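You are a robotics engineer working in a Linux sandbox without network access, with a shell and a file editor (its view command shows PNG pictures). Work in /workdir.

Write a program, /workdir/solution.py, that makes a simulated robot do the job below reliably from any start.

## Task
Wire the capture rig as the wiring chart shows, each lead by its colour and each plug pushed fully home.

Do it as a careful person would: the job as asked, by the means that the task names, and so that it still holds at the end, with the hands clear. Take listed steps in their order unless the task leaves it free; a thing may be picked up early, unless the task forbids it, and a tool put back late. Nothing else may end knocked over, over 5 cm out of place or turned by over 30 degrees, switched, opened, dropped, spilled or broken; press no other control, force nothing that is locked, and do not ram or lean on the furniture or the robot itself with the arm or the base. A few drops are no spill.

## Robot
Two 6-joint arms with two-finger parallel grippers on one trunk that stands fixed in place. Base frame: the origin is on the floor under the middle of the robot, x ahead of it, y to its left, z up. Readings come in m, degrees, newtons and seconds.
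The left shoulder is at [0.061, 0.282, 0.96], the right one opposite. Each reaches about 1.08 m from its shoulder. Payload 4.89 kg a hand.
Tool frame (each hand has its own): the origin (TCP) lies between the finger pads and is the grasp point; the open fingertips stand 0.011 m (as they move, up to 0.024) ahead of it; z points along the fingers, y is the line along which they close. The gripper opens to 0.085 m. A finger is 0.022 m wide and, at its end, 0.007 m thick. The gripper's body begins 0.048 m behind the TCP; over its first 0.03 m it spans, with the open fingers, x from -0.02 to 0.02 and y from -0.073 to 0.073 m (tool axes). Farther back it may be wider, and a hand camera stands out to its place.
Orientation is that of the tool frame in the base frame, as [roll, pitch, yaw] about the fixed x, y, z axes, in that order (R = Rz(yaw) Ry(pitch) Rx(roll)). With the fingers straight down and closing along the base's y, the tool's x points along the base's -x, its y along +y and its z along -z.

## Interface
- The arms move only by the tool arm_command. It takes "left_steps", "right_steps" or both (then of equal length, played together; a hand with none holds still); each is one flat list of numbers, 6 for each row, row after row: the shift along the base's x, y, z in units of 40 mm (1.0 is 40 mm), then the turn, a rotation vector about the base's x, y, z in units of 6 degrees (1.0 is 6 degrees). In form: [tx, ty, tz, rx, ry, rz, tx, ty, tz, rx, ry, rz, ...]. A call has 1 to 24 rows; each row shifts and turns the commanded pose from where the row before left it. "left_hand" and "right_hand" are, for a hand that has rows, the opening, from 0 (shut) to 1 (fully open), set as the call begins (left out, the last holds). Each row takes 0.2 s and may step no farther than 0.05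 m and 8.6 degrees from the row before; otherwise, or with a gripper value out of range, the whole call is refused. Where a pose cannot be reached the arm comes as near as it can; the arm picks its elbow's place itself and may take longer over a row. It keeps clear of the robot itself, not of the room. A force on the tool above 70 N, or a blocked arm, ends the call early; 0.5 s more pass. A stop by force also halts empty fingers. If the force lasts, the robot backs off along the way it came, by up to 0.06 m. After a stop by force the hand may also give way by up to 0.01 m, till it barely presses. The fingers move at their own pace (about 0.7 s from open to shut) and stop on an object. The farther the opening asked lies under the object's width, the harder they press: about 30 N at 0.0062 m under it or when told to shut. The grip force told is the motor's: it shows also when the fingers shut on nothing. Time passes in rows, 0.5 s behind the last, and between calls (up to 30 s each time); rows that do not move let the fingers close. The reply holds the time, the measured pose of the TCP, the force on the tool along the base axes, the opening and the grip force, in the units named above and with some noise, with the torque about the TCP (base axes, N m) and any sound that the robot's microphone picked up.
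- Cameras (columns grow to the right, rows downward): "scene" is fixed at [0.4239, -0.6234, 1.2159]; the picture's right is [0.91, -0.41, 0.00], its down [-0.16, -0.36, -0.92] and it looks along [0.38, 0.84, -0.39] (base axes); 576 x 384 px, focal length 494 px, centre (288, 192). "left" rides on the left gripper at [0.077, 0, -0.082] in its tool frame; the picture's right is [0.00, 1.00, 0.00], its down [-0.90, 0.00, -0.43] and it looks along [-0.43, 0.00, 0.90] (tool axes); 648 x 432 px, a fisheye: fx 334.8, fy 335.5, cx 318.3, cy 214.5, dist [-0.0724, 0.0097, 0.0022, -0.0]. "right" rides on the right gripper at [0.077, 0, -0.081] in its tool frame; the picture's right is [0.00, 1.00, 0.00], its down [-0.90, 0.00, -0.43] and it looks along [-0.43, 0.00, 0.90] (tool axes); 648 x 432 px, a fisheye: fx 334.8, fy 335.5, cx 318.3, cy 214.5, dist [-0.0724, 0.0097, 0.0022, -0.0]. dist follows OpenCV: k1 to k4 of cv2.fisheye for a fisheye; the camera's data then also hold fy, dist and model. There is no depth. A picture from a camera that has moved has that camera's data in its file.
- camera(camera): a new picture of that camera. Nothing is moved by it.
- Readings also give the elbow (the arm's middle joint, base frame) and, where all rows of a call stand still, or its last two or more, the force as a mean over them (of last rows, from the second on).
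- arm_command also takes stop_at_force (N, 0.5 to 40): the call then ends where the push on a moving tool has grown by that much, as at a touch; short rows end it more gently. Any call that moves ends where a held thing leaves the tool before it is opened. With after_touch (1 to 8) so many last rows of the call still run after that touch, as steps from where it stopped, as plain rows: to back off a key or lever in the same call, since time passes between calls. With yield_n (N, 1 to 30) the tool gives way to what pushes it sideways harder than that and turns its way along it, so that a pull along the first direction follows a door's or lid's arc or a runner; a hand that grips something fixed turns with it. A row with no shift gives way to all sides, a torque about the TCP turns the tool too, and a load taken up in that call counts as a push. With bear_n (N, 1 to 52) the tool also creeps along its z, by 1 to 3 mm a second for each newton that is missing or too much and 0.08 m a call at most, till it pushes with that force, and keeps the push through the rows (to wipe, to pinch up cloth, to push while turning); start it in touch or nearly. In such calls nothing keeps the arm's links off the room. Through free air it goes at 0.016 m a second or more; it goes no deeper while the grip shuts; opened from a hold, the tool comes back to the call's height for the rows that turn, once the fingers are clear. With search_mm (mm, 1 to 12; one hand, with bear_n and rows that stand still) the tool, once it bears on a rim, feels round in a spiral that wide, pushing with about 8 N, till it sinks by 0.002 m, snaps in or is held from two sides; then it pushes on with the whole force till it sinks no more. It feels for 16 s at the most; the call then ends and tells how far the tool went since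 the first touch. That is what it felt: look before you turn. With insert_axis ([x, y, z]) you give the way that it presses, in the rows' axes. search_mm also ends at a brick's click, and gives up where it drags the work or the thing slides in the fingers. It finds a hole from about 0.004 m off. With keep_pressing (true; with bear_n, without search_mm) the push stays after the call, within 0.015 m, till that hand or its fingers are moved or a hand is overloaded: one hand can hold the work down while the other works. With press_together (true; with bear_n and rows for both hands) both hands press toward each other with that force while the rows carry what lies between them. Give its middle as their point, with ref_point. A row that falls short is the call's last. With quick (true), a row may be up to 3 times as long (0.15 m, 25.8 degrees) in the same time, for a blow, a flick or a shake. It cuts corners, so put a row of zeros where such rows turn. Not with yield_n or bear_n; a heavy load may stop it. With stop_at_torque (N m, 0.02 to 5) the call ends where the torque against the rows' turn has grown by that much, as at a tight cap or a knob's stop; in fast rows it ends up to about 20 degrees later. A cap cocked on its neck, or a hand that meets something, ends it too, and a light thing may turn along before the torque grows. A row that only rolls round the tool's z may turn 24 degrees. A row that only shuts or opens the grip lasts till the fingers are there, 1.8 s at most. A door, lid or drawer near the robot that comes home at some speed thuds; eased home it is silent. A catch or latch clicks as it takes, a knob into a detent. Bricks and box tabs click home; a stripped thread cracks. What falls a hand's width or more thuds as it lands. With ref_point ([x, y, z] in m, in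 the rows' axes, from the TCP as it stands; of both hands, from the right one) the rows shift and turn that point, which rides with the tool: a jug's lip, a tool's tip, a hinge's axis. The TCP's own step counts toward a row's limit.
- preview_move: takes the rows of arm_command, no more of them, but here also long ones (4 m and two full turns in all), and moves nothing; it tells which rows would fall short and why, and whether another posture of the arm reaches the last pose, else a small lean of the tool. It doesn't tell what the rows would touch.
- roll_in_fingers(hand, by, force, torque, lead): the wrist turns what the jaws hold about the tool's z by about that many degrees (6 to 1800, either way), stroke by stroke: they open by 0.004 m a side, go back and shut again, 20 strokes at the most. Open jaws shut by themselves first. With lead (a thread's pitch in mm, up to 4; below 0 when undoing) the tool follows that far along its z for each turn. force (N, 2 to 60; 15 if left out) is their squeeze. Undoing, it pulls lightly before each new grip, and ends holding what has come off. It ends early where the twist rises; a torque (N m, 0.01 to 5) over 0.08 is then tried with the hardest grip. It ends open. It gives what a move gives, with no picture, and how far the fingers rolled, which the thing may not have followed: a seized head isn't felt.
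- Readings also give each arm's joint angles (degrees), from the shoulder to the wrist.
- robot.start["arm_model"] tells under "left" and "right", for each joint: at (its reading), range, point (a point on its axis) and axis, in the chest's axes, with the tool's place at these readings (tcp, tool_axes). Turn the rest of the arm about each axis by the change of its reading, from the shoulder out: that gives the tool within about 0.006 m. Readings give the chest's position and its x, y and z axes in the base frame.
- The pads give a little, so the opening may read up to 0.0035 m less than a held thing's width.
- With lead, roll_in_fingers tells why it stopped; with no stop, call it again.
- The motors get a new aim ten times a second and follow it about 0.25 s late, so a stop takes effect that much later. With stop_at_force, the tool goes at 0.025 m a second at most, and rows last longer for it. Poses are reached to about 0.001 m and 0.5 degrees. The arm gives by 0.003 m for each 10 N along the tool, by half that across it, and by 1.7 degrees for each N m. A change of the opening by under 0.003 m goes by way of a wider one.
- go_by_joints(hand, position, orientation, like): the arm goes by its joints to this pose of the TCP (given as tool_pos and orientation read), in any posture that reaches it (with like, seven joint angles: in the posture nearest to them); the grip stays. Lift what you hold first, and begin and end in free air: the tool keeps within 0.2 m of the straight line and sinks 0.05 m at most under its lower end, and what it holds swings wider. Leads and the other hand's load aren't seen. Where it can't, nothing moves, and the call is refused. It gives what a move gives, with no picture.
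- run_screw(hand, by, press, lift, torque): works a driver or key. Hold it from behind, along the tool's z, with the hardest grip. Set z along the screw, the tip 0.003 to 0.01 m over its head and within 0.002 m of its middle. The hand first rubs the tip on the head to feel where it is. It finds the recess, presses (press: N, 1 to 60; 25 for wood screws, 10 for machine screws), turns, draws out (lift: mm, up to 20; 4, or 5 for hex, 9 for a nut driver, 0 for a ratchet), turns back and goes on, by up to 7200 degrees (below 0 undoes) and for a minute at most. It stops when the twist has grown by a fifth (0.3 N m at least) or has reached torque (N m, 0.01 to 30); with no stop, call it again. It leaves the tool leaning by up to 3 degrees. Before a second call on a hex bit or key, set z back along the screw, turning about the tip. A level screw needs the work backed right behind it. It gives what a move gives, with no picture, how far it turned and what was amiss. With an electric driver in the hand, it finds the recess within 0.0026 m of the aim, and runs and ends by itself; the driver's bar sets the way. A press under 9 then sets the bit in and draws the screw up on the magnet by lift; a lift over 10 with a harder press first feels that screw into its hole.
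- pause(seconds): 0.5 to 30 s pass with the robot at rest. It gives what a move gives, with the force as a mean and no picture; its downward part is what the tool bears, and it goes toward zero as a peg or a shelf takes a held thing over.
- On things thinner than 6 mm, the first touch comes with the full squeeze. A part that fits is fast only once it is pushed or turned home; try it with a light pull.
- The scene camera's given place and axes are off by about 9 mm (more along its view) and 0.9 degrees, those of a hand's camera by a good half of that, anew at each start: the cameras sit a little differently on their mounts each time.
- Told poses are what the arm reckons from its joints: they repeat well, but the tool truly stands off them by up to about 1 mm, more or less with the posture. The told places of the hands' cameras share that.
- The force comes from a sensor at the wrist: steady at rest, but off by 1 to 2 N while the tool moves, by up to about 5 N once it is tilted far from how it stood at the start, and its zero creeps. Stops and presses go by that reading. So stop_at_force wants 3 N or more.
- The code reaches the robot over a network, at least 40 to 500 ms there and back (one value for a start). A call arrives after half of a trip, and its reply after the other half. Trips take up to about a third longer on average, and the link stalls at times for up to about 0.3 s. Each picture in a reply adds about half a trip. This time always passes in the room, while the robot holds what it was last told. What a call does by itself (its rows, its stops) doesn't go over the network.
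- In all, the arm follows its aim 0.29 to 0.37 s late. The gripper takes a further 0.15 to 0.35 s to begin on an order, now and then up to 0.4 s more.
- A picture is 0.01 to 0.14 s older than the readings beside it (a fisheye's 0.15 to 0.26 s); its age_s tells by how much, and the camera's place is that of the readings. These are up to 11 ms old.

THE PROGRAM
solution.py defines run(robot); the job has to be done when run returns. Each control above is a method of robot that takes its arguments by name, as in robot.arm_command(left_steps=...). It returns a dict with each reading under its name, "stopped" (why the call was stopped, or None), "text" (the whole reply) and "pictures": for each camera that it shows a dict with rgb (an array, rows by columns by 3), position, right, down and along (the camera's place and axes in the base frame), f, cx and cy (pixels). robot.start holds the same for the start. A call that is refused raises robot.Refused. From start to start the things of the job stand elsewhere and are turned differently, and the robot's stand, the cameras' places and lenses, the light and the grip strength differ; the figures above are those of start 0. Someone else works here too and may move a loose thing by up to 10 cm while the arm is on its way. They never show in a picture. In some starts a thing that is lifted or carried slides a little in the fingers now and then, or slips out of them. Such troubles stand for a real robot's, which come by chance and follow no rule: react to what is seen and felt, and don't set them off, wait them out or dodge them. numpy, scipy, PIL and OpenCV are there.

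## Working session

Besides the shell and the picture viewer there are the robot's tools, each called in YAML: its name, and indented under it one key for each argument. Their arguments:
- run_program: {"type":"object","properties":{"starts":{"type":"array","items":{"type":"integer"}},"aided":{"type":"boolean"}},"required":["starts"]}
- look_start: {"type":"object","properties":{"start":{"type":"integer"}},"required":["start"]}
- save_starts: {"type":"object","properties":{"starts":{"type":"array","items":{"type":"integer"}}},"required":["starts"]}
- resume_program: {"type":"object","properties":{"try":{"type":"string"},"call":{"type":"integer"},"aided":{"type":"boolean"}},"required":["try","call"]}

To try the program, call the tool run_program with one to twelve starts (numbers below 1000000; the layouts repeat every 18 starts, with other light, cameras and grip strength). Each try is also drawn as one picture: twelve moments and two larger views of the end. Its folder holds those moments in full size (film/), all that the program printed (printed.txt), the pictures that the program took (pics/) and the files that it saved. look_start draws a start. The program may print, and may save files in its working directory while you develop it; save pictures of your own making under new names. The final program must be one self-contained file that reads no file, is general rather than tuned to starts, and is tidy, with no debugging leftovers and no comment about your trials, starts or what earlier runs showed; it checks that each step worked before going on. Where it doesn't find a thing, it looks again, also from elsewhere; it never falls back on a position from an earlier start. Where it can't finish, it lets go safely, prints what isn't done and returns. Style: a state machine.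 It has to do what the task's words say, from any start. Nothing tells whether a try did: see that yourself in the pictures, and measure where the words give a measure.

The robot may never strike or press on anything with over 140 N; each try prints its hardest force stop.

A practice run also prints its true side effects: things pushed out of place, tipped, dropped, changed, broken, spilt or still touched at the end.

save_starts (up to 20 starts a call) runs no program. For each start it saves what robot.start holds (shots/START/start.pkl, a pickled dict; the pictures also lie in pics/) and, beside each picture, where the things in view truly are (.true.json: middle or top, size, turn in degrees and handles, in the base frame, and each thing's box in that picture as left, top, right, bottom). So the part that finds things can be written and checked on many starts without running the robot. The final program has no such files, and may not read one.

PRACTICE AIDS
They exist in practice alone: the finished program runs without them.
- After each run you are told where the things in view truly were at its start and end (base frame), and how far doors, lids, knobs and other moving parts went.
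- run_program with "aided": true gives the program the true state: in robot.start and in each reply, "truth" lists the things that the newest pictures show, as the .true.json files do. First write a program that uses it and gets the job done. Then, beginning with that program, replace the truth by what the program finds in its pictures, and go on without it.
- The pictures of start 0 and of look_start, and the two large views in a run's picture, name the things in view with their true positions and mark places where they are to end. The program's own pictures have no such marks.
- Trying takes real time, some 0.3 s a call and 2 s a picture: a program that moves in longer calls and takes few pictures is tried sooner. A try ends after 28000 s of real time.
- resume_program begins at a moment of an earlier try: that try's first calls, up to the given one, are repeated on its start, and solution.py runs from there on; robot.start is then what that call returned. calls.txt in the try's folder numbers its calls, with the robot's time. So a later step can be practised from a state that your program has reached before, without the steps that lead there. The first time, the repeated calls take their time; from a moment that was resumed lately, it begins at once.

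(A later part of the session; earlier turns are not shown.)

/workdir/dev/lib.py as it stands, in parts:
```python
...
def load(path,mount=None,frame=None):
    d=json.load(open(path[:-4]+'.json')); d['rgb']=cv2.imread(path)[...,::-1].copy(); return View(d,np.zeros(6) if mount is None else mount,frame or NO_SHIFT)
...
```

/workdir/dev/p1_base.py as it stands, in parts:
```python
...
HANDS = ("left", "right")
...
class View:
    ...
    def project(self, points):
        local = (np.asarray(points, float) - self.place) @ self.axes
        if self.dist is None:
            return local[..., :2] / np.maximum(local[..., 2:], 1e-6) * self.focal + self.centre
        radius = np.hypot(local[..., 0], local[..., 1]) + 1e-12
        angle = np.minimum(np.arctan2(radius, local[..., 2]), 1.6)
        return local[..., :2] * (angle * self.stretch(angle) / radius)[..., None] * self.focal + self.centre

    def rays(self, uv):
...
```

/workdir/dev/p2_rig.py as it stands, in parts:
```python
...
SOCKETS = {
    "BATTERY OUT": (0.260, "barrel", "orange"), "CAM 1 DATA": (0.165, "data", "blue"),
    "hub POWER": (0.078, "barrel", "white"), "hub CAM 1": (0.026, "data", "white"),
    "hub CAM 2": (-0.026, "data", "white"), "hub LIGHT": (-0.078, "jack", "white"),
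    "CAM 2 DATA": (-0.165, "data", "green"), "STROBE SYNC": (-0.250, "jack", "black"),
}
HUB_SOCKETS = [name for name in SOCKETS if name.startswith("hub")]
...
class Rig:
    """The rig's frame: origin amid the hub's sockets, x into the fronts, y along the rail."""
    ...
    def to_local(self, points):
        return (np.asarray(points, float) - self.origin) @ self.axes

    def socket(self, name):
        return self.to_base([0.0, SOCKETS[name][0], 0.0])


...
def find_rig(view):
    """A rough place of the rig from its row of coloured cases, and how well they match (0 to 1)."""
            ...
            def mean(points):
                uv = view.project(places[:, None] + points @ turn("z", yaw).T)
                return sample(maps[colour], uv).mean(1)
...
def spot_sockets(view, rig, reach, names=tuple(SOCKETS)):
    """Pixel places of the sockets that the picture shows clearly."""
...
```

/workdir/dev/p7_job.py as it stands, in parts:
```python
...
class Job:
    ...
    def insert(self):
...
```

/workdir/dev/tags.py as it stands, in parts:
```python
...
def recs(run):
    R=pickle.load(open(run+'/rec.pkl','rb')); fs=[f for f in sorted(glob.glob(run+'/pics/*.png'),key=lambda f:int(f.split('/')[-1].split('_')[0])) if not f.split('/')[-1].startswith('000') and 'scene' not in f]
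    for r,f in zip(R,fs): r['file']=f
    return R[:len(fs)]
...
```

```bash
cd /workdir && cat dev/p3_leads.py dev/p4_plugs.py
```

```text
# ---------------------------------------------------------------------------------------------
# Leads. From here on, places are given in the rig's frame.
# ---------------------------------------------------------------------------------------------

# The wiring chart: each lead's sockets, the outer one first.
CHART = {"green": ("CAM 2 DATA", "hub CAM 2"), "blue": ("CAM 1 DATA", "hub CAM 1"),
         "yellow": ("STROBE SYNC", "hub LIGHT"), "red": ("BATTERY OUT", "hub POWER")}
HUES = {"red": (-25, 11), "yellow": (41, 75), "green": (95, 170), "blue": (195, 255)}
CHROMA = {"red": (1, -0.5, -0.5), "yellow": (0.5, 0.5, -1), "green": (-1, 1, 0), "blue": (-1, 0, 1)}
TABLE, TABLE_FRONT, TABLE_LEFT, BENCH_RIGHT = -SOCKET_HEIGHT, -0.247, 0.455, -0.585
CABLE_RADIUS, CABLE_LENGTH = 2.25 * MM, 0.44


def lead_masks(view):
    """For each lead, the pixels of its colour."""
    if "masks" not in view.cache:
        hue, saturation, value = np.moveaxis(cv2.cvtColor(view.balanced(), cv2.COLOR_RGB2HSV), -1, 0)
        chroma = saturation * value
        strength = chroma / (value + 0.15)
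        view.cache["masks"] = {}
        for colour, (low, high) in HUES.items():
            vivid = strength + chroma > 0.68 if colour == "yellow" else (strength > 0.21) & (chroma > 0.08)
            view.cache["masks"][colour] = vivid & ((hue - low) % 360 < high - low)
    return view.cache["masks"]


def case_mask(view, colour):
    """The pixels of the case that has a lead's colour."""
    mask = np.zeros(view.rgb.shape[:2], np.uint8)
    for case, middle, half, depth, top in CASES:
        if case == colour:
            corners = np.mgrid[-0.002:depth + 0.002:2j, middle - half - 0.002:middle + half + 0.002:2j,
                               RAIL_TOP - 0.003:top + 0.002:2j].reshape(3, -1).T
            cv2.fillConvexPoly(mask, cv2.convexHull(np.round(view.project(corners)).astype(np.int32)), 1)
    return mask > 0


def hidden_mask(view, colour):
    """Where a lead may be hidden: behind the fingers or other leads, or against its own case."""
    hidden = case_mask(view, colour) | (view.balanced().max(2) < 0.3)
    for other, mask in lead_masks(view).items():
        if other != colour:
            hidden |= mask
    return cv2.dilate(hidden.astype(np.uint8), np.ones((5, 5), np.uint8)) > 0


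def centre_line(view, colour):
    """Pixels along the middle of a lead, the half width there, and a map of the distance from them."""
    mask = (lead_masks(view)[colour] & ~case_mask(view, colour)).astype(np.uint8)
    fine = cv2.resize(cv2.GaussianBlur(mask * np.uint8(255), (0, 0), 0.7), None, fx=2, fy=2) > 110
    depth = cv2.distanceTransform(fine.astype(np.uint8), cv2.DIST_L2, cv2.DIST_MASK_PRECISE)
    smooth = cv2.GaussianBlur(depth, (0, 0), 1.2)
    ridge = (depth > 1.5) & (smooth >= cv2.dilate(smooth, np.ones((3, 3), np.uint8)) - 0.4)
    ridge &= cv2.Laplacian(smooth, cv2.CV_32F) < -0.25
    rows, columns = np.nonzero(ridge)
    _, keep = np.unique(rows // 5 * 1000 + columns // 5, return_inverse=True)
    count = np.bincount(keep)
    uv = np.c_[np.bincount(keep, columns), np.bincount(keep, rows)] / np.maximum(count, 1)[:, None]
    distance = cv2.distanceTransform((~ridge).astype(np.uint8), cv2.DIST_L2, cv2.DIST_MASK_PRECISE)
    uv = uv[count > 2]
    if not len(uv):
        return uv, np.zeros(0), np.full(mask.shape, 99, np.float32)
    distance = cv2.resize(distance, mask.shape[::-1], interpolation=cv2.INTER_AREA) / 2
    return (uv - 0.5) / 2, sample(depth, uv) / 2, distance


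def on_table(points, margin=0.0):
    return (points[..., 0] > TABLE_FRONT + margin) & (points[..., 1] < TABLE_LEFT - margin)


def lead_points(views, colour):
    """Points along a lead, found where three views agree, each with the lead's radius there."""
    lines = [centre_line(view, colour) for view in views]
    costs = [np.where(hidden_mask(view, colour), np.minimum(line[2], 1.8), np.minimum(line[2], 5.0)).astype(np.float32)
             for view, line in zip(views, lines)]
    heights = TABLE + CABLE_RADIUS + np.arange(-60, 86) * 1.5 * MM
    found = [np.zeros((0, 4))]
    for view, (uv, half_width, _) in zip(views, lines):
        if not len(uv):
            continue
        points = view.at_height(uv[:, None], heights)
        each = np.array([sample(cost, other.project(points), 1.8) for other, cost in zip(views, costs)
                         if other is not view])
        misfit = each.sum(0) + 0.5 * np.minimum(np.abs(heights - TABLE - CABLE_RADIUS) / 0.012, 1 + abs(heights))
        misfit[(each.min(0) > 1.0) | (on_table(points, 0.008) & (heights < TABLE - 0.001))] = 99
        misfit[(points[..., 0] < -0.45) | ((points[..., 0] > 0.004) & (heights < RAIL_TOP))] = 99
        best = points[np.arange(len(uv)), misfit.argmin(1)]
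        radius = half_width / view.focal[0] * np.linalg.norm(best - view.place, axis=1)
        found.append(np.c_[best, radius][misfit.min(1) < 3.1])
    found = np.vstack(found)
    found = found[(found[:, 0] < 0.09) & (found[:, 1] > BENCH_RIGHT) & (found[:, 1] < TABLE_LEFT + 0.15)]
    if len(found):
        tree = cKDTree(found[:, :3])
        found = found[tree.query_ball_point(found[:, :3], 0.006, return_length=True) >= 6]
    return found


def trace(points, start, direction):
    """Follows a lead's points from start, as straight as it can. Returns places about 8 mm apart."""
    path, left = [np.asarray(start, float)], np.asarray(points)
    length = 0.0
    while len(left) and length < CABLE_LENGTH + 0.03:
        left = left[np.linalg.norm(left - path[-1], axis=1) > 0.005]
        distance = np.linalg.norm(left - path[-1], axis=1)
        bend = np.arccos(np.clip(unit(left - path[-1]) @ direction, -1, 1))
        cost = np.abs(distance - 0.008) / 0.012 + (bend / 0.7) ** 2
        if not len(left) or cost.min() > 5:
            break
        step = left[np.linalg.norm(left - left[cost.argmin()], axis=1) < 0.0035].mean(0) - path[-1]
        left = left[np.linalg.norm(left - path[-1] - step / 2, axis=1) > 0.004]
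        direction = unit(0.5 * direction + unit(step))
        path += [path[-1] + step * (k + 1) / count for count in [int(np.linalg.norm(step) / 0.012) + 1]
                 for k in range(count)]
        length += np.linalg.norm(step)
    return straight_through(np.array(path))


def straight_through(path):
    """Where a path meets itself, takes the loop the way round that makes it cross rather than swerve."""
    index = np.arange(len(path))
    gaps = np.linalg.norm(path[:, None, :2] - path[:, :2], axis=-1) + (index - index[:, None] < 16)
    first, second = np.unravel_index(gaps.argmin(), gaps.shape)
    if gaps[first, second] > 0.008 or first < 3 or second > len(path) - 4:
        return path

    def chords(way):
        return sum(np.linalg.norm(way[min(k + 6, len(way) - 1), :2] - way[max(k - 6, 0), :2]) for k in (first, second))

    return max(path, np.vstack([path[:first], path[first:second + 1][::-1], path[second + 1:]]), key=chords)


# ---------------------------------------------------------------------------------------------
# Plugs. A plug's pose is [x, y, z, yaw, rise, roll] of the middle of its body's front.
# ---------------------------------------------------------------------------------------------

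@dataclass(frozen=True)
class Shape:
    """A plug: a rounded box with a cone behind it and a metal tip before it. lying: its axis over a table."""
    width: float
    height: float
    length: float
    rounding: float
    tip: float
    lying: float
    cone: float = 0.0123
    cone_wide: float = 0.00525
    cone_narrow: float = 0.00315

    @property
    def rear(self):
        return self.length + self.cone

    def distance(self, points):
        """Signed distance from the coloured surface, for points in the plug's own axes."""
        x = points[..., 0]
        over = np.abs(points + [self.length / 2, 0, 0]) - np.array([self.length, self.width, self.height]) / 2
        over = over + self.rounding
        box = np.linalg.norm(np.maximum(over, 0), axis=-1) + np.minimum(over.max(-1), 0) - self.rounding
        radius = np.hypot(points[..., 1], points[..., 2])
        side = radius - np.interp(-x, [self.length, self.rear], [self.cone_wide, self.cone_narrow])
        cone = np.maximum(side, np.maximum(x + self.length, -self.rear - x))
        return np.minimum(np.minimum(box, cone), np.maximum(radius - CABLE_RADIUS, x + self.length))


DATA_PLUG = Shape(0.0152, 0.0150, 0.0275, 0.0025, 0.013, 0.007)
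SHAPES = {"green": DATA_PLUG, "blue": DATA_PLUG, "yellow": Shape(0.0127, 0.0129, 0.0283, 0.0037, 0.014, 0.006),
          "red": Shape(0.0127, 0.0129, 0.0283, 0.0037, 0.010, 0.006)}


def along_plug(pose, x):
    return pose[:3] + np.multiply.outer(x, frame_axes(*pose[3:])[:, 0])


def outline(view, colour, middle):
    """Rays along a lead's edge near middle, where it stands against something plain."""
    mask = lead_masks(view)[colour]
    if ("chroma", colour) not in view.cache:
        soft = cv2.GaussianBlur(mask.astype(np.float32), (0, 0), 1.3)
        chroma = view.balanced() @ np.float32(CHROMA[colour]) / (view.balanced().max(2) + 0.1)
        view.cache["chroma", colour] = (chroma, np.dstack(np.gradient(soft)[::-1]))
    chroma, slope = view.cache["chroma", colour]
    uv = np.argwhere(mask & ~ndimage.binary_erosion(mask))[:, ::-1].astype(float)
    uv = uv[view.shows(uv, 6) & (np.linalg.norm(np.cross(view.rays(uv), middle - view.place), axis=-1) < 0.034)]
    if not len(uv):
        return np.zeros((0, 3))
    outward, offsets = -unit(sample(slope, uv)), np.arange(-3.5, 3.6, 0.25)
    line = uv[:, None] + outward[:, None] * offsets[:, None]
    profile, beyond = sample(chroma, line), sample(view.balanced(), line[:, -1])
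    inside, outside = profile[:, :14].max(1), profile[:, -4:].mean(1)
    share = np.clip((profile - outside[:, None]) / np.maximum(inside - outside, 1e-3)[:, None], 0, 1)
    share[np.arange(len(offsets)) < profile[:, :14].argmax(1)[:, None]] = 1
    edge = offsets[0] + 0.25 * (share.sum(1) - 0.5)
    plain = (beyond.max(1) > 0.33) & (np.ptp(beyond, axis=1) < 0.4 * beyond.max(1)) & (outside < 0.4 * inside)
    return view.rays(uv + outward * edge[:, None])[plain]


def outline_misfit(shape, pose, place, rays):
    """By how much rays miss a plug's surface, and where along the plug they pass it."""
    axes = frame_axes(*pose[3:])
    origin, rays = (place - pose[:3]) @ axes, rays @ axes
    nearest = rays @ ([-shape.rear / 2, 0, 0] - origin)
    for span in (0.028, 0.004, 0.0006):
        lengths = nearest[:, None] + np.linspace(-span, span, 15)
        distance = shape.distance(origin + rays[:, None] * lengths[..., None])
        nearest = lengths[np.arange(len(rays)), distance.argmin(1)]
    return distance.min(1), origin[0] + rays[:, 0] * nearest


def fit_plug(views, colour, guess, leeway, to_pose=lambda x: x):
    """The values near guess that fit a plug's outline best, and the share of its edge that they fit."""
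    shape, x = SHAPES[colour], np.array(guess, float)
    edges = [(view, outline(view, colour, along_plug(to_pose(x), -shape.rear / 2))) for view in views]
    for gate in (0.004, 0.002):
        used = []
        for view, rays in edges:
            miss, where = outline_misfit(shape, to_pose(x), view.place, rays)
            near = (np.abs(miss) < gate) & (where > -shape.rear - 0.004)
            pixel = np.linalg.norm(to_pose(x)[:3] - view.place) / view.focal[0]
            used.append((view.place, rays[near][::near.sum() // 90 + 1], pixel))

        def misfits(step):
            pose = to_pose(guess + step * leeway)
            return np.concatenate([outline_misfit(shape, pose, place, rays)[0] / pixel / 0.6
                                   for place, rays, pixel in used] + [step])

        fit = least_squares(misfits, (x - guess) / leeway + 0.01, loss="soft_l1", max_nfev=12, xtol=1e-3,
                            jac=lambda step: approx_fprime(step, misfits, 0.01))
        x = guess + fit.x * leeway
    errors = np.abs(fit.fun[:-len(x)])
    return x, float((errors < 1.5).sum() / max(len(errors), 30 * len(views)))


def plug_probes(shape):
    """Places in and around a plug (its own axes) with the weight that its colour counts there."""
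    half = shape.width / 2
    body = [[x, y, 0] for x in (-0.003, -0.010, -0.018, -0.025) for y in (-0.6 * half, 0, 0.6 * half)]
    tail = [[-x, 0, 0] for x in (0.032, 0.037, 0.042, 0.047)]
    around = [[0.008, y, 0] for y in (-0.5 * half, 0, 0.5 * half)]
    around += [[x, side * y, 0] for side in (-1, 1) for x, y in ((-0.006, half + 0.005), (-0.022, half + 0.005),
                                                                 (-0.038, 0.008), (-0.044, 0.007))]
    return np.array(body + tail + around), np.r_[[1 / 20] * 12, [1 / 10] * 4, [-1 / 8] * 3, [-1 / 16] * 8]


def find_plugs(views, colour, points):
    """Poses of the lead's plugs that the views show, the clearest first."""
    probes, weights = plug_probes(SHAPES[colour])
    seen = [cv2.GaussianBlur(np.where(case_mask(view, colour), 0.5, lead_masks(view)[colour]).astype(np.float32),
                             (0, 0), 0.8) for view in views]
    turns = [(yaw, rise, 0.0) for yaw in range(-180, 180, 10) for rise in (-22, 0, 22)]
    offsets = np.array([(probes + [0.014, 0, 0]) @ frame_axes(*angles).T for angles in turns])
    middles = points[points[:, 3] > 0.0045, :3]
    middles = middles[np.unique(np.round(middles / 0.003), axis=0, return_index=True)[1]][:150]
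    if not len(middles):
        return []
    scores = np.sort([sample(image, view.project(middles[:, None, None] + offsets)) @ weights
                      for view, image in zip(views, seen)], axis=0)
    scores = scores[-2:].mean(0) * 0.8 + scores[0] * 0.2
    plugs = []
    while len(plugs) < 2 and scores.max() > 0.55:
        row, column = np.unravel_index(scores.argmax(), scores.shape)
        guess = np.r_[middles[row] + 0.014 * frame_axes(*turns[column])[:, 0], turns[column]]
        pose, share = fit_plug(views, colour, guess, np.array([0.003, 0.003, 0.003, 8, 10, 4]))
        scores[np.linalg.norm(middles - middles[row], axis=1) < 0.006] = 0
        if share > 0.75:
            plugs.append(pose)
            scores[SHAPES[colour].distance((middles - pose[:3]) @ frame_axes(*pose[3:])) < 0.003] = 0
    return plugs


def seated_pose(socket):
    return np.array([0.0, SOCKETS[socket][0], 0.0, 0.0, 0.0, 0.0])


def at_socket(plug, socket):
    return np.linalg.norm((plug - seated_pose(socket))[:3] * [0.4, 1, 1]) < 0.008


def standing_out(view, colour, socket):
    """How far a lead's plug stands out of a socket, or None if the picture shows none there."""
    shape, seat = SHAPES[colour], seated_pose(socket)
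    rays = outline(view, colour, along_plug(seat, -shape.rear / 2 - 0.005))
    pixel = np.linalg.norm(seat[:3] - view.place) / view.focal[0]
    gaps, scores = np.arange(-4, 34) * 0.5 * MM, []
    for gap in gaps:
        fits = [outline_misfit(shape, seat + [-gap, aside, 0, 0, 0, 0], view.place, rays) for aside in (-0.7 * MM, 0, 0.7 * MM)]
        scores.append(max(np.exp(-(miss / (0.8 * MM)) ** 2)[where > -shape.rear - 0.018 + gap].sum() for miss, where in fits))
    gap = float(gaps[np.argmax(scores)])
    body = seat[:3] + np.mgrid[-0.026 - gap:-0.018 - gap:3j, -0.3 * shape.width:0.3 * shape.width:3j, 0:1].reshape(3, -1).T
    filled = sample(lead_masks(view)[colour].astype(np.float32), view.project(body)).mean()
    return gap if max(scores) * pixel > shape.rear / 2 and filled > 0.8 else None
```

```bash
cd /workdir && cat dev/p5_arm.py dev/p6_grasps.py
```

```text
# ---------------------------------------------------------------------------------------------
# The arms. A pose is [x, y, z, yaw, tilt, roll]: fingers down, leaning by tilt toward yaw and by
# roll to the left of it, with the camera trailing behind.
# ---------------------------------------------------------------------------------------------

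FULL_OPENING = 0.085
FLIP = np.diag([-1.0, 1.0, -1.0])
CAMERA_IN_TOOL = np.array([0.077, 0.0, -0.082])
GAZE_IN_TOOL = unit(np.array([-0.43, 0.0, 0.90]))
TOOL_LENGTH, WRIST_LINK, WRIST_OFFSET, LINKS_REACH = 0.242, 0.100, 0.127, 0.800
STILL = np.zeros(6)
GENTLE, SNAGGED, PROBING, FIRM, HARD = 4, 7, 9, 20, 30


def tool_axes(pose):
    return frame_axes(*pose[3:]) @ FLIP


def shifted(pose, shift):
    return pose + np.r_[shift, 0.0, 0.0, 0.0]


def gaze_pose(target, yaw, tilt, distance):
    """The pose that puts target in the middle of the hand's picture."""
    pose = np.r_[target, yaw, tilt, 0.0]
    return shifted(pose, -tool_axes(pose) @ (GAZE_IN_TOOL * distance + CAMERA_IN_TOOL))


class Arm:
    """One arm with its gripper and camera. Once it is calibrated, it works in the rig's frame."""

    def __init__(self, robot, name, readings):
        self.robot, self.name, self.readings = robot, name, readings
        self.side = 1.0 if name == "left" else -1.0
        joints = readings["arm_model"][name]["point"]
        self.shoulder = np.array(readings["chest position"]) + joints[0]
        self.mount, self.frame, self.yaw, self.heard = np.zeros(6), NO_SHIFT, 0.0, ""

    def reading(self, key):
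        return self.readings[f"{self.name}_{key}"]

    @property
    def pose(self):
        axes = Rotation.from_euler("xyz", self.reading("orientation"), degrees=True).as_matrix()
        yaw, tilt, roll = frame_angles(self.frame.axes.T @ axes @ FLIP)
        return np.r_[self.frame.to_local(self.reading("tool_pos")), self.yaw + wrap(yaw - self.yaw), tilt, roll]

    @property
    def gap(self):
        return float(self.reading("finger_gap"))

    def within_turn(self, yaw):
        """The same heading as a yaw that the wrist reaches, or None."""
        yaw = wrap(yaw + 20 * self.side) - 20 * self.side
        return yaw if abs(yaw + 20 * self.side) < 162 else None

    def reaches(self, pose):
        along = tool_axes(pose)[:, 2]
        wrist = pose[:3] - TOOL_LENGTH * along - self.frame.to_local(self.shoulder)
        outward = unit(wrist * [1, 1, 0])
        link = WRIST_LINK * unit(outward - (outward @ along) * along)
        level = np.sqrt(max(wrist[0] ** 2 + wrist[1] ** 2 - WRIST_OFFSET ** 2, 0.0)) - link @ outward
        return np.hypot(level, wrist[2] - link[2]) < LINKS_REACH

    def leaning(self, place, yaw, tilt=0.0):
        """A pose at place that leans outward no more than it takes to reach it."""
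        away = np.radians(yaw_of(place - self.frame.to_local(self.shoulder)) - yaw)
        for lean in range(0, 41, 2):
            pose = np.r_[place, yaw, tilt + lean * np.cos(away), lean * np.sin(away)]
            if self.reaches(pose):
                break
        return pose

    def play(self, rows, gap=None, **options):
        """Runs up to 24 rows. Returns why they were stopped, or None."""
        if gap is not None:
            options[f"{self.name}_hand"] = float(np.clip(gap / FULL_OPENING, 0, 1))
        options[f"{self.name}_steps"] = [float(value) for row in rows for value in row]
        reply = self.robot.arm_command(**options)
        self.readings.update(reply)
        self.heard += str(reply.get("heard") or "")
        return reply["stopped"]

    def go(self, *poses, step=0.035, turn_step=7.5, rest=0, **options):
        """Moves through poses. Returns why it was stopped, or None."""
        path = [self.pose]
        for pose in poses:
            start, change = path[-1], pose - path[-1]
            angle = np.hypot(abs(change[3]) + abs(change[5]), change[4])
            count = int(max(np.linalg.norm(change[:3]) / step, angle / turn_step)) + 1
            path += [start + change * (k + 1) / count for k in range(count)]
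        path += [path[-1]] * rest
        for first in range(0, len(path) - 1, 24):
            part, rows = path[first:first + 25], []
            for before, after in zip(part, part[1:]):
                twist = Rotation.from_matrix(tool_axes(after) @ tool_axes(before).T).as_rotvec(degrees=True)
                rows.append(np.r_[self.frame.axes @ (after[:3] - before[:3]) / 0.04, self.frame.axes @ twist / 6])
            self.yaw = (part[0][3] + part[-1][3]) / 2
            stopped = self.play(np.round(rows, 7), **options)
            self.yaw = self.pose[3]
            if stopped:
                return stopped
        return None

    def settle(self, pose):
        """Works off what is left between the pose reached and the pose wanted."""
        for _ in range(2):
            if np.linalg.norm(self.pose[:3] - pose[:3]) > 0.7 * MM:
                self.go(pose, step=0.002, stop_at_force=GENTLE)

    def set_gap(self, gap):
        self.play([STILL] * 4, gap)

    def look(self):
        return View(self.robot.camera(camera=self.name)["pictures"][self.name], self.mount, self.frame)

    def rise(self):
        """Goes straight up, and a little away from the rig, till it is clear of everything."""
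        pose = self.pose
        if pose[2] < 0.09:
            self.go(shifted(pose, [-0.01, 0.0, 0.10 - pose[2]]), step=0.02)

    def park(self):
        self.go(np.r_[self.frame.to_local([0.55, 0.44 * self.side, 1.02]), 0.0, 0.0, 0.0])


# ---------------------------------------------------------------------------------------------
# Where the fingers fit
# ---------------------------------------------------------------------------------------------

FINGERTIP = 0.0238
CABLE_GAP, PLUG_SLACK, RELEASE_GAP = 0.013, 0.013, 0.028
GRIP_BEHIND, GRIP_DEPTH, GRIP_TILT = 0.017, 0.0195, 10.0
HOVER, HANG_X, TOUCH_X, CARRY_Z = 0.045, -0.09, -0.04, 0.058
# The gripper by height over its tips: half size along the jaws, across them, share of the gap in that.
GRIPPER_HEIGHTS = np.array([0, 12, 36, 44, 50, 57, 75, 100, 110]) * MM
GRIPPER_ALONG = np.array([11, 11, 12, 20, 20, 20, 20, 22, 45]) * MM
GRIPPER_ACROSS = np.array([7, 10, 15, 20, 26, 32, 49, 60, 60]) * MM
GRIPPER_SPREAD = np.array([1, 1, 1, 1, 1, 1, 0.5, 0.25, 0.25])
CAMERA_HEIGHT, CAMERA_REACH = 0.070, 0.115
# Two sets of places for a scan's camera (x, outward from its middle, z), and how far to each side it holds.
SCAN_PLACES = (((-0.15, 0.12, 0.29), (-0.33, 0.02, 0.25), (-0.24, -0.12, 0.27)),
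               ((-0.35, 0.11, 0.24), (-0.13, -0.01, 0.29), (-0.35, -0.11, 0.24)))
SCAN_SPAN = 0.25


def fixed_obstacles():
    """Points on the rig and along the table's front edge, each with a radius."""
    boxes = [(0.0, middle - half, RAIL_TOP, depth, middle + half, top) for _, middle, half, depth, top in CASES]
    boxes += [(0.003, -RAIL_HALF_LENGTH, TABLE, 0.06, RAIL_HALF_LENGTH, RAIL_TOP),
              (0.020, -0.300, 0.030, 0.06, -0.200, 0.120),
              (TABLE_FRONT, BENCH_RIGHT, TABLE - 0.03, TABLE_FRONT + 0.008, TABLE_LEFT, TABLE - 0.009)]
    grids = [np.meshgrid(*[np.linspace(low, high, int((high - low) / 0.008) + 2)
                           for low, high in zip(box[:3], box[3:])]) for box in boxes]
    points = np.vstack([np.reshape(grid, (3, -1)).T for grid in grids])
    return np.c_[points, np.full(len(points), 0.002)]


FIXED_OBSTACLES = fixed_obstacles()


def room_for(pose, gap, leads):
    """The least distance between the gripper and the rig or leads (points with radii).

    A bare cable gives way, so the gripper's upper part may brush it aside.
    """
    obstacles = np.vstack([leads, FIXED_OBSTACLES])
    gives = np.r_[leads[:, 3] < 0.004, np.zeros(len(FIXED_OBSTACLES), bool)]
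    x, y, z = ((obstacles[:, :3] - pose[:3]) @ tool_axes(pose)).T
    height = FINGERTIP - z + obstacles[:, 3]
    along = np.interp(height, GRIPPER_HEIGHTS, GRIPPER_ALONG)
    along[(x > 0) & (height > CAMERA_HEIGHT)] = CAMERA_REACH
    across = np.interp(height, GRIPPER_HEIGHTS, GRIPPER_ACROSS + GRIPPER_SPREAD * gap / 2)
    beside = np.maximum(np.abs(x) - along, np.abs(y) - across) - obstacles[:, 3]
    beside += gives * np.interp(height, [0.012, 0.044], [0.0, 0.010])
    return float(np.maximum(beside, -height).min(initial=0.05))


@dataclass
class Scan:
    """Three views of a stretch of the table, and each lead's points (with radii) in them."""
    middle: float
    views: list
    leads: dict

    def obstacles(self, colour, held):
        """The points of all leads, but for those of one lead that held picks."""
        return np.vstack([points[~held(points[:, :3])] if other == colour else points
                          for other, points in self.leads.items()])

    def plugs(self, colour):
        return [laid_to_rest(colour, plug) for plug in find_plugs(self.views, colour, self.leads[colour])
                if abs(plug[1] - self.middle) < SCAN_SPAN]

    def covers(self, places):
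        """Whether a raised cable passes over any of these places."""
        over = np.vstack(list(self.leads.values()))[:, None, :3] - places
        return np.sum((np.linalg.norm(over[..., :2], axis=-1) < 0.006) & (over[..., 2] > 0.012)) > 3


def laid_to_rest(colour, plug):
    """A plug's pose put right by what is known of the table, if it is seen to lie on it."""
    shape, plug = SHAPES[colour], plug.copy()
    rise = plug[4] if abs(plug[4]) > 4 else 0.0
    resting = TABLE + shape.lying + max(np.sin(np.radians(rise)) * shape.length, 0.0)
    if abs(plug[2] - resting) < 0.0035:
        plug[2], plug[4] = resting, rise
    return plug


def plug_grip(arm, plug):
    """The pose in which an arm takes a plug by its body, or None."""
    yaw, tilt = arm.within_turn(plug[3]), np.clip(GRIP_TILT + plug[4], -5, 20)
    if yaw is None or not -3 < tilt - plug[4] < 21:
        return None
    pose = np.r_[along_plug(plug, -GRIP_BEHIND), yaw, tilt, 0.0]
    pose = shifted(pose, -GRIP_DEPTH * tool_axes(pose)[:, 2])
    if on_table(pose, -0.025):
        tips = FINGERTIP * np.cos(np.radians(tilt)) + 0.011 * np.sin(np.radians(abs(tilt)))
        pose[2] = max(pose[2], TABLE + tips + 0.001)
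    return pose if arm.reaches(pose) else None


def plug_room(arm, scan, colour, plug):
    """How much room the gripper has at a plug; far below zero if it can't take it at all."""
    pose, shape = plug_grip(arm, plug), SHAPES[colour]
    if pose is None or plug[2] < TABLE:
        return -1.0

    def held(points):
        local = (points - plug[:3]) @ frame_axes(*plug[3:])
        return (shape.distance(local) < 0.004) & (local[:, 0] > -shape.rear - 0.02)

    return room_for(pose, shape.width + PLUG_SLACK, scan.obstacles(colour, held))


def arc_lengths(path):
    return np.r_[0.0, np.cumsum(np.linalg.norm(np.diff(path, axis=0), axis=1))]


def cable_path(points, colour, loose_plugs, socket):
    """The cable as a row of places from a loose end on, and the length from that end to each."""
    def from_plug(plug):
        return trace(points, along_plug(plug, -SHAPES[colour].rear), -frame_axes(*plug[3:])[:, 0])

    paths = [(path, arc_lengths(path)) for path in map(from_plug, loose_plugs)]
    paths = sorted(paths, key=lambda path: -path[1][-1])
    if paths and paths[0][1][-1] > (0.12 if socket else 0.19):
        return paths[0]
    if socket:
        path = from_plug(seated_pose(socket))
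        return path[::-1], CABLE_LENGTH - arc_lengths(path)[::-1]
    paths = []
    for seed in points[::len(points) // 6 + 1]:
        near = points[np.linalg.norm(points - seed, axis=1) < 0.012]
        tangent = np.linalg.svd(near - near.mean(0))[2][0]
        paths.append(np.vstack([trace(points, seed, tangent)[:0:-1], trace(points, seed, -tangent)]))
    path = max(paths, key=lambda path: arc_lengths(path)[-1] * (arc_lengths(path)[-1] < CABLE_LENGTH + 0.12))
    return path, arc_lengths(path) + (CABLE_LENGTH - arc_lengths(path)[-1]) / 2


def way_to_plugs(path, lengths):
    """The way that a lead opens, from its bend toward its plugs; short if it lies straight."""
    before, bend, after = np.array([np.interp(CABLE_LENGTH / 2 + np.array([-0.12, 0.0, 0.12]), lengths, values)
                                    for values in path.T]).T
    return ((before + after) / 2 - bend) * [1, 1, 0]


class Where(Enum):
    """Where a cable is to be taken, as the length of cable from a loose plug."""
    BY_PLUG = 0.035         # to lay the loose plug of a lead whose other plug is in
    ON_LEG = 0.07           # to part a lead's two legs
    CROSSWISE = 0.09        # as BY_PLUG, but so that the plug comes to lie on another side
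    MIDDLE = CABLE_LENGTH / 2


@dataclass
class Hold:
    """A grip on a cable, and how the lead will hang from it."""
    pose: np.ndarray
    stretch: np.ndarray     # places of the cable in and next to the jaws
    ends: np.ndarray        # where the loose plugs lie
    short: float            # the shortest and the longest length of cable that will hang
    long: float
    liftable: bool          # whether the lead can be laid from this grip, not merely dragged
    lay_yaw: float          # the tool's yaw that turns the plugs toward the rig
    offset: np.ndarray      # how far the plugs then hang out from under the fingers


def cable_hold(arm, scan, colour, path, lengths, where, avoid):
    """The best grip on a cable near where it is wanted, or None."""
    best, best_score, anchored = None, -np.inf, where in (Where.BY_PLUG, Where.CROSSWISE)
    opening, ends = way_to_plugs(path, lengths), path[0] if anchored else (path[0] + path[-1]) / 2
    for index in range(1, len(path) - 1):
        place, length, tangent = path[index], lengths[index], unit(path[index - 1] - path[index + 1])
        lowest = TABLE + FINGERTIP - 0.002 if on_table(place, -0.024) else -np.inf
        if abs(tangent[2]) > 0.75 or place[2] < lowest - FINGERTIP + 0.002:
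            continue
        if not 0.012 < length < CABLE_LENGTH - 0.09:
            continue
        if where is Where.MIDDLE:
            short = min(length, CABLE_LENGTH - length) - max(lengths[0], 0.0)
            long, liftable = CABLE_LENGTH - short, short > CABLE_LENGTH / 2 - 0.07
        else:
            short, long, liftable = length, length, anchored and length < 0.15 and not scan.covers(path[:index])
        amiss = abs(short - where.value) / (0.015 if where is Where.MIDDLE else 0.04)
        stretch = path[max(index - 3, 0):index + 4]
        dense = cKDTree(np.linspace(stretch[:-1], stretch[1:], 4).reshape(-1, 3))
        obstacles = scan.obstacles(colour, lambda points: dense.query(points)[0] < 0.0045)
        for flip in (1, -1):
            yaw = arm.within_turn(yaw_of(flip * tangent))
            if yaw is None:
                continue
            lay_yaw = 90.0 * np.copysign(1, np.cross(opening, heading(yaw))[2])
            along = flip if anchored else opening @ heading(yaw) / max(np.linalg.norm(opening), 0.045)
            if where is Where.BY_PLUG:
                lay_yaw = 90.0 - 90.0 * flip
            pose = np.r_[place[:2], max(place[2] + 0.014, lowest), yaw, 0.0, 0.0]
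            room = room_for(pose, CABLE_GAP, obstacles)
            score = min(room, 0.003) / 0.0015 - amiss - abs(lay_yaw - yaw) / 400 - abs(yaw) / 600
            score -= 2 * sum(np.linalg.norm(place[:2] - tried[:2]) < 0.012 for tried in avoid)
            if room > -0.002 and score > best_score and (lay_yaw < 180 or not liftable) and arm.reaches(pose):
                offset = 0.075 * along * heading(lay_yaw)
                best, best_score = Hold(pose, stretch, ends, short, long, liftable, lay_yaw, offset), score
    return best


def cable_shift(view, colour, hold):
    """How far to the side of a hold the picture shows the cable, or None if it isn't there."""
    shifts = np.multiply.outer(np.arange(-20, 21) * 0.5 * MM, heading(hold.pose[3] + 90))
    distance = sample(centre_line(view, colour)[2], view.project(hold.stretch + shifts[:, None]), 99.0)
    misfit = np.sort(distance, axis=1)[:, :len(hold.stretch) // 2 + 1].mean(1)
    best = np.argmin(misfit + np.linalg.norm(shifts, axis=1) / 0.004)
    return shifts[best] if misfit[best] < 3.0 else None


def lifting_path(arm, hold, start, top):
    """Poses that peel a lead off the table toward its loose plugs till it hangs in front of the rig."""
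    poses, nearest = [], HANG_X - np.linalg.norm(hold.offset) / 2
    for angle in np.radians([20, 40, 60]):
        place = hold.ends + (start[:3] - hold.ends) * np.cos(angle)
        place[0], place[2] = min(place[0], nearest), start[2] + (hold.long + 0.015) * np.sin(angle)
        poses.append(arm.leaning(place, start[3]))
    return poses + [arm.leaning(np.r_[poses[-1][:2], max(top, poses[-1][2])], start[3])]


def laying_path(arm, hold, lane):
    """Poses that set a hanging lead on its plugs near the rig and draw it down away from there.

    The path ends so that no more than the lead's bend reaches over the table's front edge.
    """
    first, last = hold.short + 0.008, min(CABLE_LENGTH / 2 + 0.034, hold.short + 0.08)
    poses = []
    for share in (0.03, 0.2, 0.38, 0.55, 0.72, 0.87, 1.0):
        radius, angle = first + (last - first) * share ** 1.5, share * np.pi / 2
        back = radius * np.sin(angle) + max(hold.offset[0], 0.0) * (1 - np.sin(angle))
        height = 0.021 + 0.009 * share + radius * np.cos(angle)
        poses.append(arm.leaning(np.array([TOUCH_X - back, lane - hold.offset[1], TABLE + height]), hold.lay_yaw))
    return [arm.leaning(poses[0][:3] + [0.0, 0.0, hold.long - hold.short + 0.025], hold.lay_yaw)] + poses


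def dragging_path(arm, hold, over, anchor):
    """Poses that take a cable to the place over, as far as its anchor lets it, and set it down there."""
    start, target = arm.pose, np.array([over[0], np.clip(over[1], BENCH_RIGHT + 0.08, TABLE_LEFT - 0.06), TABLE + 0.04])
    if anchor:
        root = along_plug(seated_pose(anchor), -0.045)
        target = root + (target - root) * min(1.0, 0.8 * (CABLE_LENGTH - hold.long) / np.linalg.norm(target - root))
    high = max(start[2], over[2])
    return [arm.leaning(place, start[3]) for place in (np.r_[start[:2], high], np.r_[target[:2], high], target)]


@dataclass
class PlugInHand:
    """Where a held plug's tip is in the tool's frame, and the tilt of the tool that levels the plug."""
    tip: np.ndarray
    tilt: float

    @classmethod
    def taken(cls, colour, plug, pose):
        tip = (along_plug(plug, SHAPES[colour].tip) - pose[:3]) @ tool_axes(pose)
        return cls(tip * [1, 0, 1], pose[4] - plug[4])

    def pose_at(self, socket, depth):
        """The tool's pose when the tip is that deep in a socket."""
        pose = seated_pose(socket) + [depth, 0, 0, 0, self.tilt, 0]
        return shifted(pose, -tool_axes(pose) @ self.tip)

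    def depth(self, pose):
        return float(pose[0] + tool_axes(pose)[0] @ self.tip)


def lie_apart(plugs):
    """Whether both plugs lie well on the table and side by side, so that one can go without the other."""
    return (len(plugs) == 2 and on_table(np.array(plugs), 0.045).all()
            and abs((plugs[0] - plugs[1])[:3] @ heading(plugs[0][3] + 90)) > 0.025)


def next_plug(arm, scan, colour, plugs, sockets, avoid):
    """The loose plug that is best taken next and the socket for it, or None.

    The plug left behind shifts meanwhile, so it should be the one with more room about it.
    """
    best, best_score = None, -np.inf
    rooms = [plug_room(arm, scan, colour, plug) for plug in plugs]
    for plug, room in zip(plugs, rooms):
        others = [other[1] for other in plugs if other is not plug] or [np.median(scan.leads[colour][:, 1])]
        socket = (max if plug[1] > others[0] else min)(sockets, key=lambda name: SOCKETS[name][0])
        if room < 0 or not arm.reaches(PlugInHand.taken(colour, plug, plug_grip(arm, plug)).pose_at(socket, 0.015)):
            continue
        apart = (SOCKETS[socket][0] - others[0]) * np.sign(plug[1] - others[0])
        score = min(room, 0.002) / 0.001 + np.clip(apart, -0.04, 0.08) / 0.04 + 0.2 * (socket == sockets[0])
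        score += np.clip(sum(rooms) - room, 0.0, 0.02) / 0.008
        score -= 2 * sum(np.linalg.norm(plug[:2] - tried[:2]) < 0.015 for tried in avoid)
        if score > best_score:
            best, best_score = (plug, socket), score
    return best
```

```bash
cd /workdir && cat dev/debug.py dev/build.sh lib.py dev/lib.py dev/stress.py 2>/dev/null; ls runs | tail -30
```

```text
# ---- development wrapper ----
import pickle, time
_LOG = open('log.txt', 'w')
np.set_printoptions(precision=4, suppress=True, linewidth=200)
_REC, _TAG, _TRUTH, _N = [], ['survey'], [None], [0]
def log(*a): print(*a, file=_LOG, flush=True)
def _look(self):
    rep = self.robot.camera(camera=self.name); _N[0] += 1; _TRUTH[0] = rep.get('truth')
    _REC.append(dict(tag=_TAG[0], hand=self.name, mount=self.mount.copy(), truth=_TRUTH[0], pose=self.pose, gap=self.gap, frame=(self.frame.origin, self.frame.yaw)))
    pickle.dump(_REC, open('rec.pkl', 'wb'))
    return View(rep['pictures'][self.name], self.mount, self.frame)
Arm.look = _look
_play = Arm.play
def _play2(self, rows, gap=None, **o):
    h = self.heard; s = _play(self, rows, gap, **o); _N[0] += 1
    if s or self.heard != h: log('    call', _N[0], 'stop:', (s or '')[:110], '| heard', self.heard[len(h):], self.pose, 'gap', self.gap, 'F', self.reading('ft_force'))
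    return s
Arm.play = _play2
_go = Arm.go
def _go2(self, *p, **o):
    s = _go(self, *p, **o); e = self.pose - p[-1]
    if not s and (np.linalg.norm(e[:3]) > 0.003 or np.abs(e[3:]).max() > 1.5): log('    SHORT', _N[0], p[-1], e)
    return s
Arm.go = _go2
def _spy(name, show):
    f = globals()[name]
    def g(*a, **k):
        r = f(*a, **k); log('    ' + name, show(r, *a)); return r
    globals()[name] = g
_spy('standing_out', lambda r, *a: r); _spy('cable_shift', lambda r, *a: r); _spy('plug_room', lambda r, *a: (round(r, 4), a[3]))
_spy('cable_path', lambda r, *a: (len(r[0]), r[0][0], r[0][-1], r[1][[0, -1]]))
_scan = Job.take_scan
def _scan2(self, middle):
    t = _TAG[0]; _TAG[0] = f'scan {self.colour} {middle:.3f}'; log('    scan', round(middle, 3), 'rec', len(_REC)); _scan(self, middle); _TAG[0] = t
    log('     ', {c: len(p) for c, p in self.scan.leads.items()})
Job.take_scan = _scan2
def _true(job):
    return [(job.arm.frame.to_local(t['centre']), t.get('yaw'), t.get('tilt')) for t in _TRUTH[0] or [] if t['name'] == f'{job.colour} plug']
_STATES = []
def _dump(job, state):
    d = {k: v for k, v in vars(job).items() if k not in ('left', 'right', 'arm', 'scan', 'hold', 'in_hand')}
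    _STATES.append(pickle.dumps(dict(call=_N[0], state=state.name, job=d, arm=job.arm.name, hold=job.hold and vars(job.hold), in_hand=job.in_hand and vars(job.in_hand),
        model=job.arm.readings['arm_model'], arms={a.name: (a.mount, a.frame.origin, a.frame.yaw, a.yaw) for a in (job.left, job.right)})))
    pickle.dump(_STATES, open('states.pkl', 'wb'))
def restore(robot, blob):
    import base64, zlib
    d = pickle.loads(zlib.decompress(base64.b64decode(blob))); start = dict(robot.start); start.setdefault('arm_model', d['model'])
    class R:
        def __getattr__(s, k): return start if k == 'start' else getattr(robot, k)
    if 'chest position' not in start or 'left_tool_pos' not in start: start.update(robot.pause(seconds=0.5)); _N[0] += 1
    job = Job(R()); vars(job).update({k: v for k, v in d['job'].items() if k != 'dragged'}); _N[0] += d['call']
    for a in (job.left, job.right):
        a.mount, o, y, a.yaw = d['arms'][a.name]; a.frame = Rig(o, y)
    job.arm = getattr(job, d['arm']); job.hold = d['hold'] and Hold(**d['hold']); job.in_hand = d['in_hand'] and PlugInHand(**d['in_hand'])
    return job, State[d['state']]
def _wrap(name):
    f = getattr(Job, name)
    def g(self):
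        _TAG[0] = f'{name} {self.colour} {self.socket}'; t = time.process_time(); n = _N[0]; r = f(self)
        extra = {'survey': lambda: [(a.frame.origin, a.frame.yaw, a.mount) for a in (self.left, self.right)], 'choose': lambda: (self.colour, self.lane), 'find': lambda: (self.plugs, _true(self)),
                 'plan_cable': lambda: self.hold and (self.hold.pose, round(float(self.hold.short), 3), round(float(self.hold.long), 3), round(float(self.hold.lay_yaw)), self.hold.offset[:2], self.hold.liftable, self.lane, np.array(self.drag_to)), 'take_cable': lambda: (self.arm.pose, self.arm.gap),
                 'plan_plug': lambda: (self.socket, self.plug), 'take_plug': lambda: (self.plug, self.arm.gap, self.in_hand), 'check': lambda: self.socket,
                 'insert': lambda: self.arm.heard}.get(name, lambda: '')()
        log(f'[{n}-{_N[0]} t={self.arm.readings["clock"]:.0f} cpu={time.process_time() - t:.1f}]', name, self.arm.name, '->', r.name, extra); _dump(self, r); return r
    setattr(Job, name, g)
for _s in State:
    if _s is not State.DONE: _wrap(_s.name.lower())
_setback = Job.setback
def _setback2(self, what, place=None):
    log('  SETBACK', self.colour, what); return _setback(self, what, place)
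Job.setback = _setback2
_after = Job.after_error
def _after2(self, state, error):
    import traceback; log('  ERROR', traceback.format_exc()); return _after(self, state, error)
Job.after_error = _after2
#!/bin/bash
cd /workdir/dev; cat p[0-9]_*.py "$@" > ../solution.py; python3 -m py_compile ../solution.py && wc -l ../solution.py
import glob,json,os,pickle,time,sys
_d=os.path.dirname(os.path.abspath(__file__))
for _f in sorted(glob.glob(_d+'/p[0-9]_*.py')): exec(compile(open(_f).read(),_f,'exec'))
np.set_printoptions(precision=4,suppress=True,linewidth=200)
from tags import recs
def load(path,mount=None,frame=None):
    d=json.load(open(path[:-4]+'.json')); d['rgb']=cv2.imread(path)[...,::-1].copy(); return View(d,np.zeros(6) if mount is None else mount,frame or NO_SHIFT)
def rview(r):
    f=r.get('frame') or r.get('rig'); r['F']=Rig(*f) if f else NO_SHIFT
    return load(r['file'],r['mount'],r['F'])

# ---- practice only: faults made by the wrapper, to exercise the recovery states ----
_RNG, _DROP = [None], [None]
def _rng(job):
    if _RNG[0] is None: _RNG[0] = np.random.default_rng(int(abs(job.left.mount[0]) * 1e9))
    return _RNG[0]
_play3 = Arm.play
def _play4(self, rows, gap=None, **o):
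    if _DROP[0] is not None:
        if _DROP[0] < len(rows):
            k, _DROP[0] = _DROP[0], None
            if k: _play3(self, rows[:k], gap, **o)
            log('  FAULT drop at', self.pose); _play3(self, [STILL] * 6, 0.035); _play3(self, [STILL] * 5, 0.0)
            return 'the held thing left the tool'
        _DROP[0] -= len(rows)
    return _play3(self, rows, gap, **o)
Arm.play = _play4
def _fault(name, before):
    f = getattr(Job, name)
    def g(self):
        before(self, _rng(self)); r = f(self); _DROP[0] = None; return r
    setattr(Job, name, g)
def _lay(job, r):
    if r.random() < 0.15: _DROP[0] = int(r.integers(2, 70))
def _carry(job, r):
    u = r.random()
    if u < 0.15: _DROP[0] = int(r.integers(2, 22))
    elif u < 0.5:
        off = r.uniform(-1, 1, 3) * [0.002, 0.0035, 0.003]; job.in_hand.tip = job.in_hand.tip + off; log('  FAULT offset', off)
def _plug(job, r):
    if r.random() < 0.1 and not at_socket(job.plug, job.socket):
        off = r.uniform(-1, 1, 2) * 0.02; p = job.plug.copy(); p[:2] += off
        if plug_grip(job.arm, p) is not None: job.plug = p; log('  FAULT plug moved', off)
def _cable(job, r):
    if r.random() < 0.1:
        off = np.r_[r.uniform(-1, 1, 2) * 0.02, 0]; job.hold.pose = shifted(job.hold.pose, off); job.hold.stretch = job.hold.stretch + off; log('  FAULT cable moved', off)
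_fault('lay', _lay); _fault('carry', _carry); _fault('take_plug', _plug); _fault('take_cable', _cable)
013_start67
013_start69
013_start71
013_start76
014_start49
015_start72
015_start73
015_start74
015_start77
015_start78
015_start80
015_start82
015_start83
015_start85
015_start87
015_start89
015_start94
016_start80
017_start1012
017_start1016
017_start1018
017_start1021
017_start1023
017_start1025
017_start500007
017_start500011
017_start500013
017_start500016
017_start500018
017_start500020
```

```bash
cd /workdir && cat dev/tags.py; ls dev; ls runs/017_start1018; ls runs/017_start1018/pics | head; grep -m3 "" runs/017_start1018/log.txt; grep "survey" runs/017_start1018/log.txt
```

```text
import pickle,glob,sys,numpy as np,json
def recs(run):
    R=pickle.load(open(run+'/rec.pkl','rb')); fs=[f for f in sorted(glob.glob(run+'/pics/*.png'),key=lambda f:int(f.split('/')[-1].split('_')[0])) if not f.split('/')[-1].startswith('000') and 'scene' not in f]
    for r,f in zip(R,fs): r['file']=f
    return R[:len(fs)]
if __name__=='__main__':
    print(' '.join(r['file'] for r in recs(sys.argv[1]) if any(r['tag'].startswith(t) for t in sys.argv[2:])))
build.sh
debug.py
draw.py
exp1.py
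exp2.py
exp3.py
exp_search.py
expbase.py
geo.py
landed.py
lib.py
mkresume.py
mont.py
ms.py
mv.py
old_arm.py
p1_base.py
p2_rig.py
p3_leads.py
p4_plugs.py
p5_arm.py
p6_grasps.py
p7_job.py
resume.py
sc.py
sl.sh
stress.py
t1.py
t10.py
t11.py
t12.py
t13.py
t14.py
t15.py
t16.py
t17.py
t18.py
t2.py
t3.py
t4.py
t5.py
t6.py
t7.py
t8.py
t9.py
tags.py
tri0.py
until.py
calls.txt
film
film.png
log.txt
pics
printed.txt
rec.pkl
solution.py
states.pkl
000_left.json
000_left.png
000_right.json
000_right.png
000_scene.json
000_scene.png
004_left.json
004_left.png
006_left.json
006_left.png
    scan 0.2 rec 5
      {'green': 559, 'blue': 33, 'yellow': 181, 'red': 620}
    scan -0.2 rec 13
[0-34 t=51 cpu=4.0] survey right -> CHOOSE [(array([0.8626, 0.0645, 0.7912]), 0.07134638684258389, array([0.0014, 0.0003, 0.0054, 0.0035, 0.0056, 0.002 ])), (array([0.8623, 0.0646, 0.7895]), -0.04523213007861139, array([-0.0038, -0.0002, -0.0117, -0.0148,  0.0056,  0.0044]))]
```

```bash
cd /workdir && cat > dev/t19.py <<'E'
import sys; sys.path.insert(0,'/workdir/dev')
from lib import *
import warnings
rows=[]
for run in sorted(glob.glob('runs/01[0-9]_*')+glob.glob('runs/00[89]_*')):
    if not os.path.exists(run+'/rec.pkl'): continue
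    try: R=recs(run)
    except Exception as e: continue
    for hand in HANDS:
        H=[r for r in R if r['hand']==hand]
        S=[r for r in H if r['tag']=='survey']
        C=[r for r in H if r['tag']!='survey' and np.abs(r['mount']).max()>0]
        if not S or not C or 'frame' not in C[0]: continue
        v0=load(S[0]['file']); vt=load(S[0]['file'],C[0]['mount']); true=Rig(*C[0]['frame'])
        t=time.time(); rig,score=find_rig(v0); t=time.time()-t
        # where the true sockets' rays meet the rough rig's front
        out=[]
        for name in HUB_SOCKETS:
            ray=v0.rays(vt.project(true.socket(name)))@rig.axes; o=rig.to_local(v0.place)
            p=o-ray*o[0]/ray[0]; out.append(p[1:]-[SOCKETS[name][0],0])
        out=np.array(out); n=len(spot_sockets(v0,rig,0.02))
        rows.append((run,hand,len(S),score,out.mean(0),np.ptp(out,axis=0),rig.origin-true.origin,rig.yaw-true.yaw,n))
        print(run[5:],hand,len(S),round(score,2),(out.mean(0)*1000).round(),(np.ptp(out,axis=0)*1000).round(),((rig.origin-true.origin)*1000).round(),round(rig.yaw-true.yaw,1),n,round(t,2))
E
python3 dev/t19.py 2>&1 | tail -130
```

```text
008_start3 left 5 0.92 [-1. -1.] [3. 1.] [  5. -11.  -1.] 0.0 7 0.35
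008_start3 right 5 0.96 [1. 1.] [3. 0.] [13. -3. -1.] 0.2 7 0.22
```

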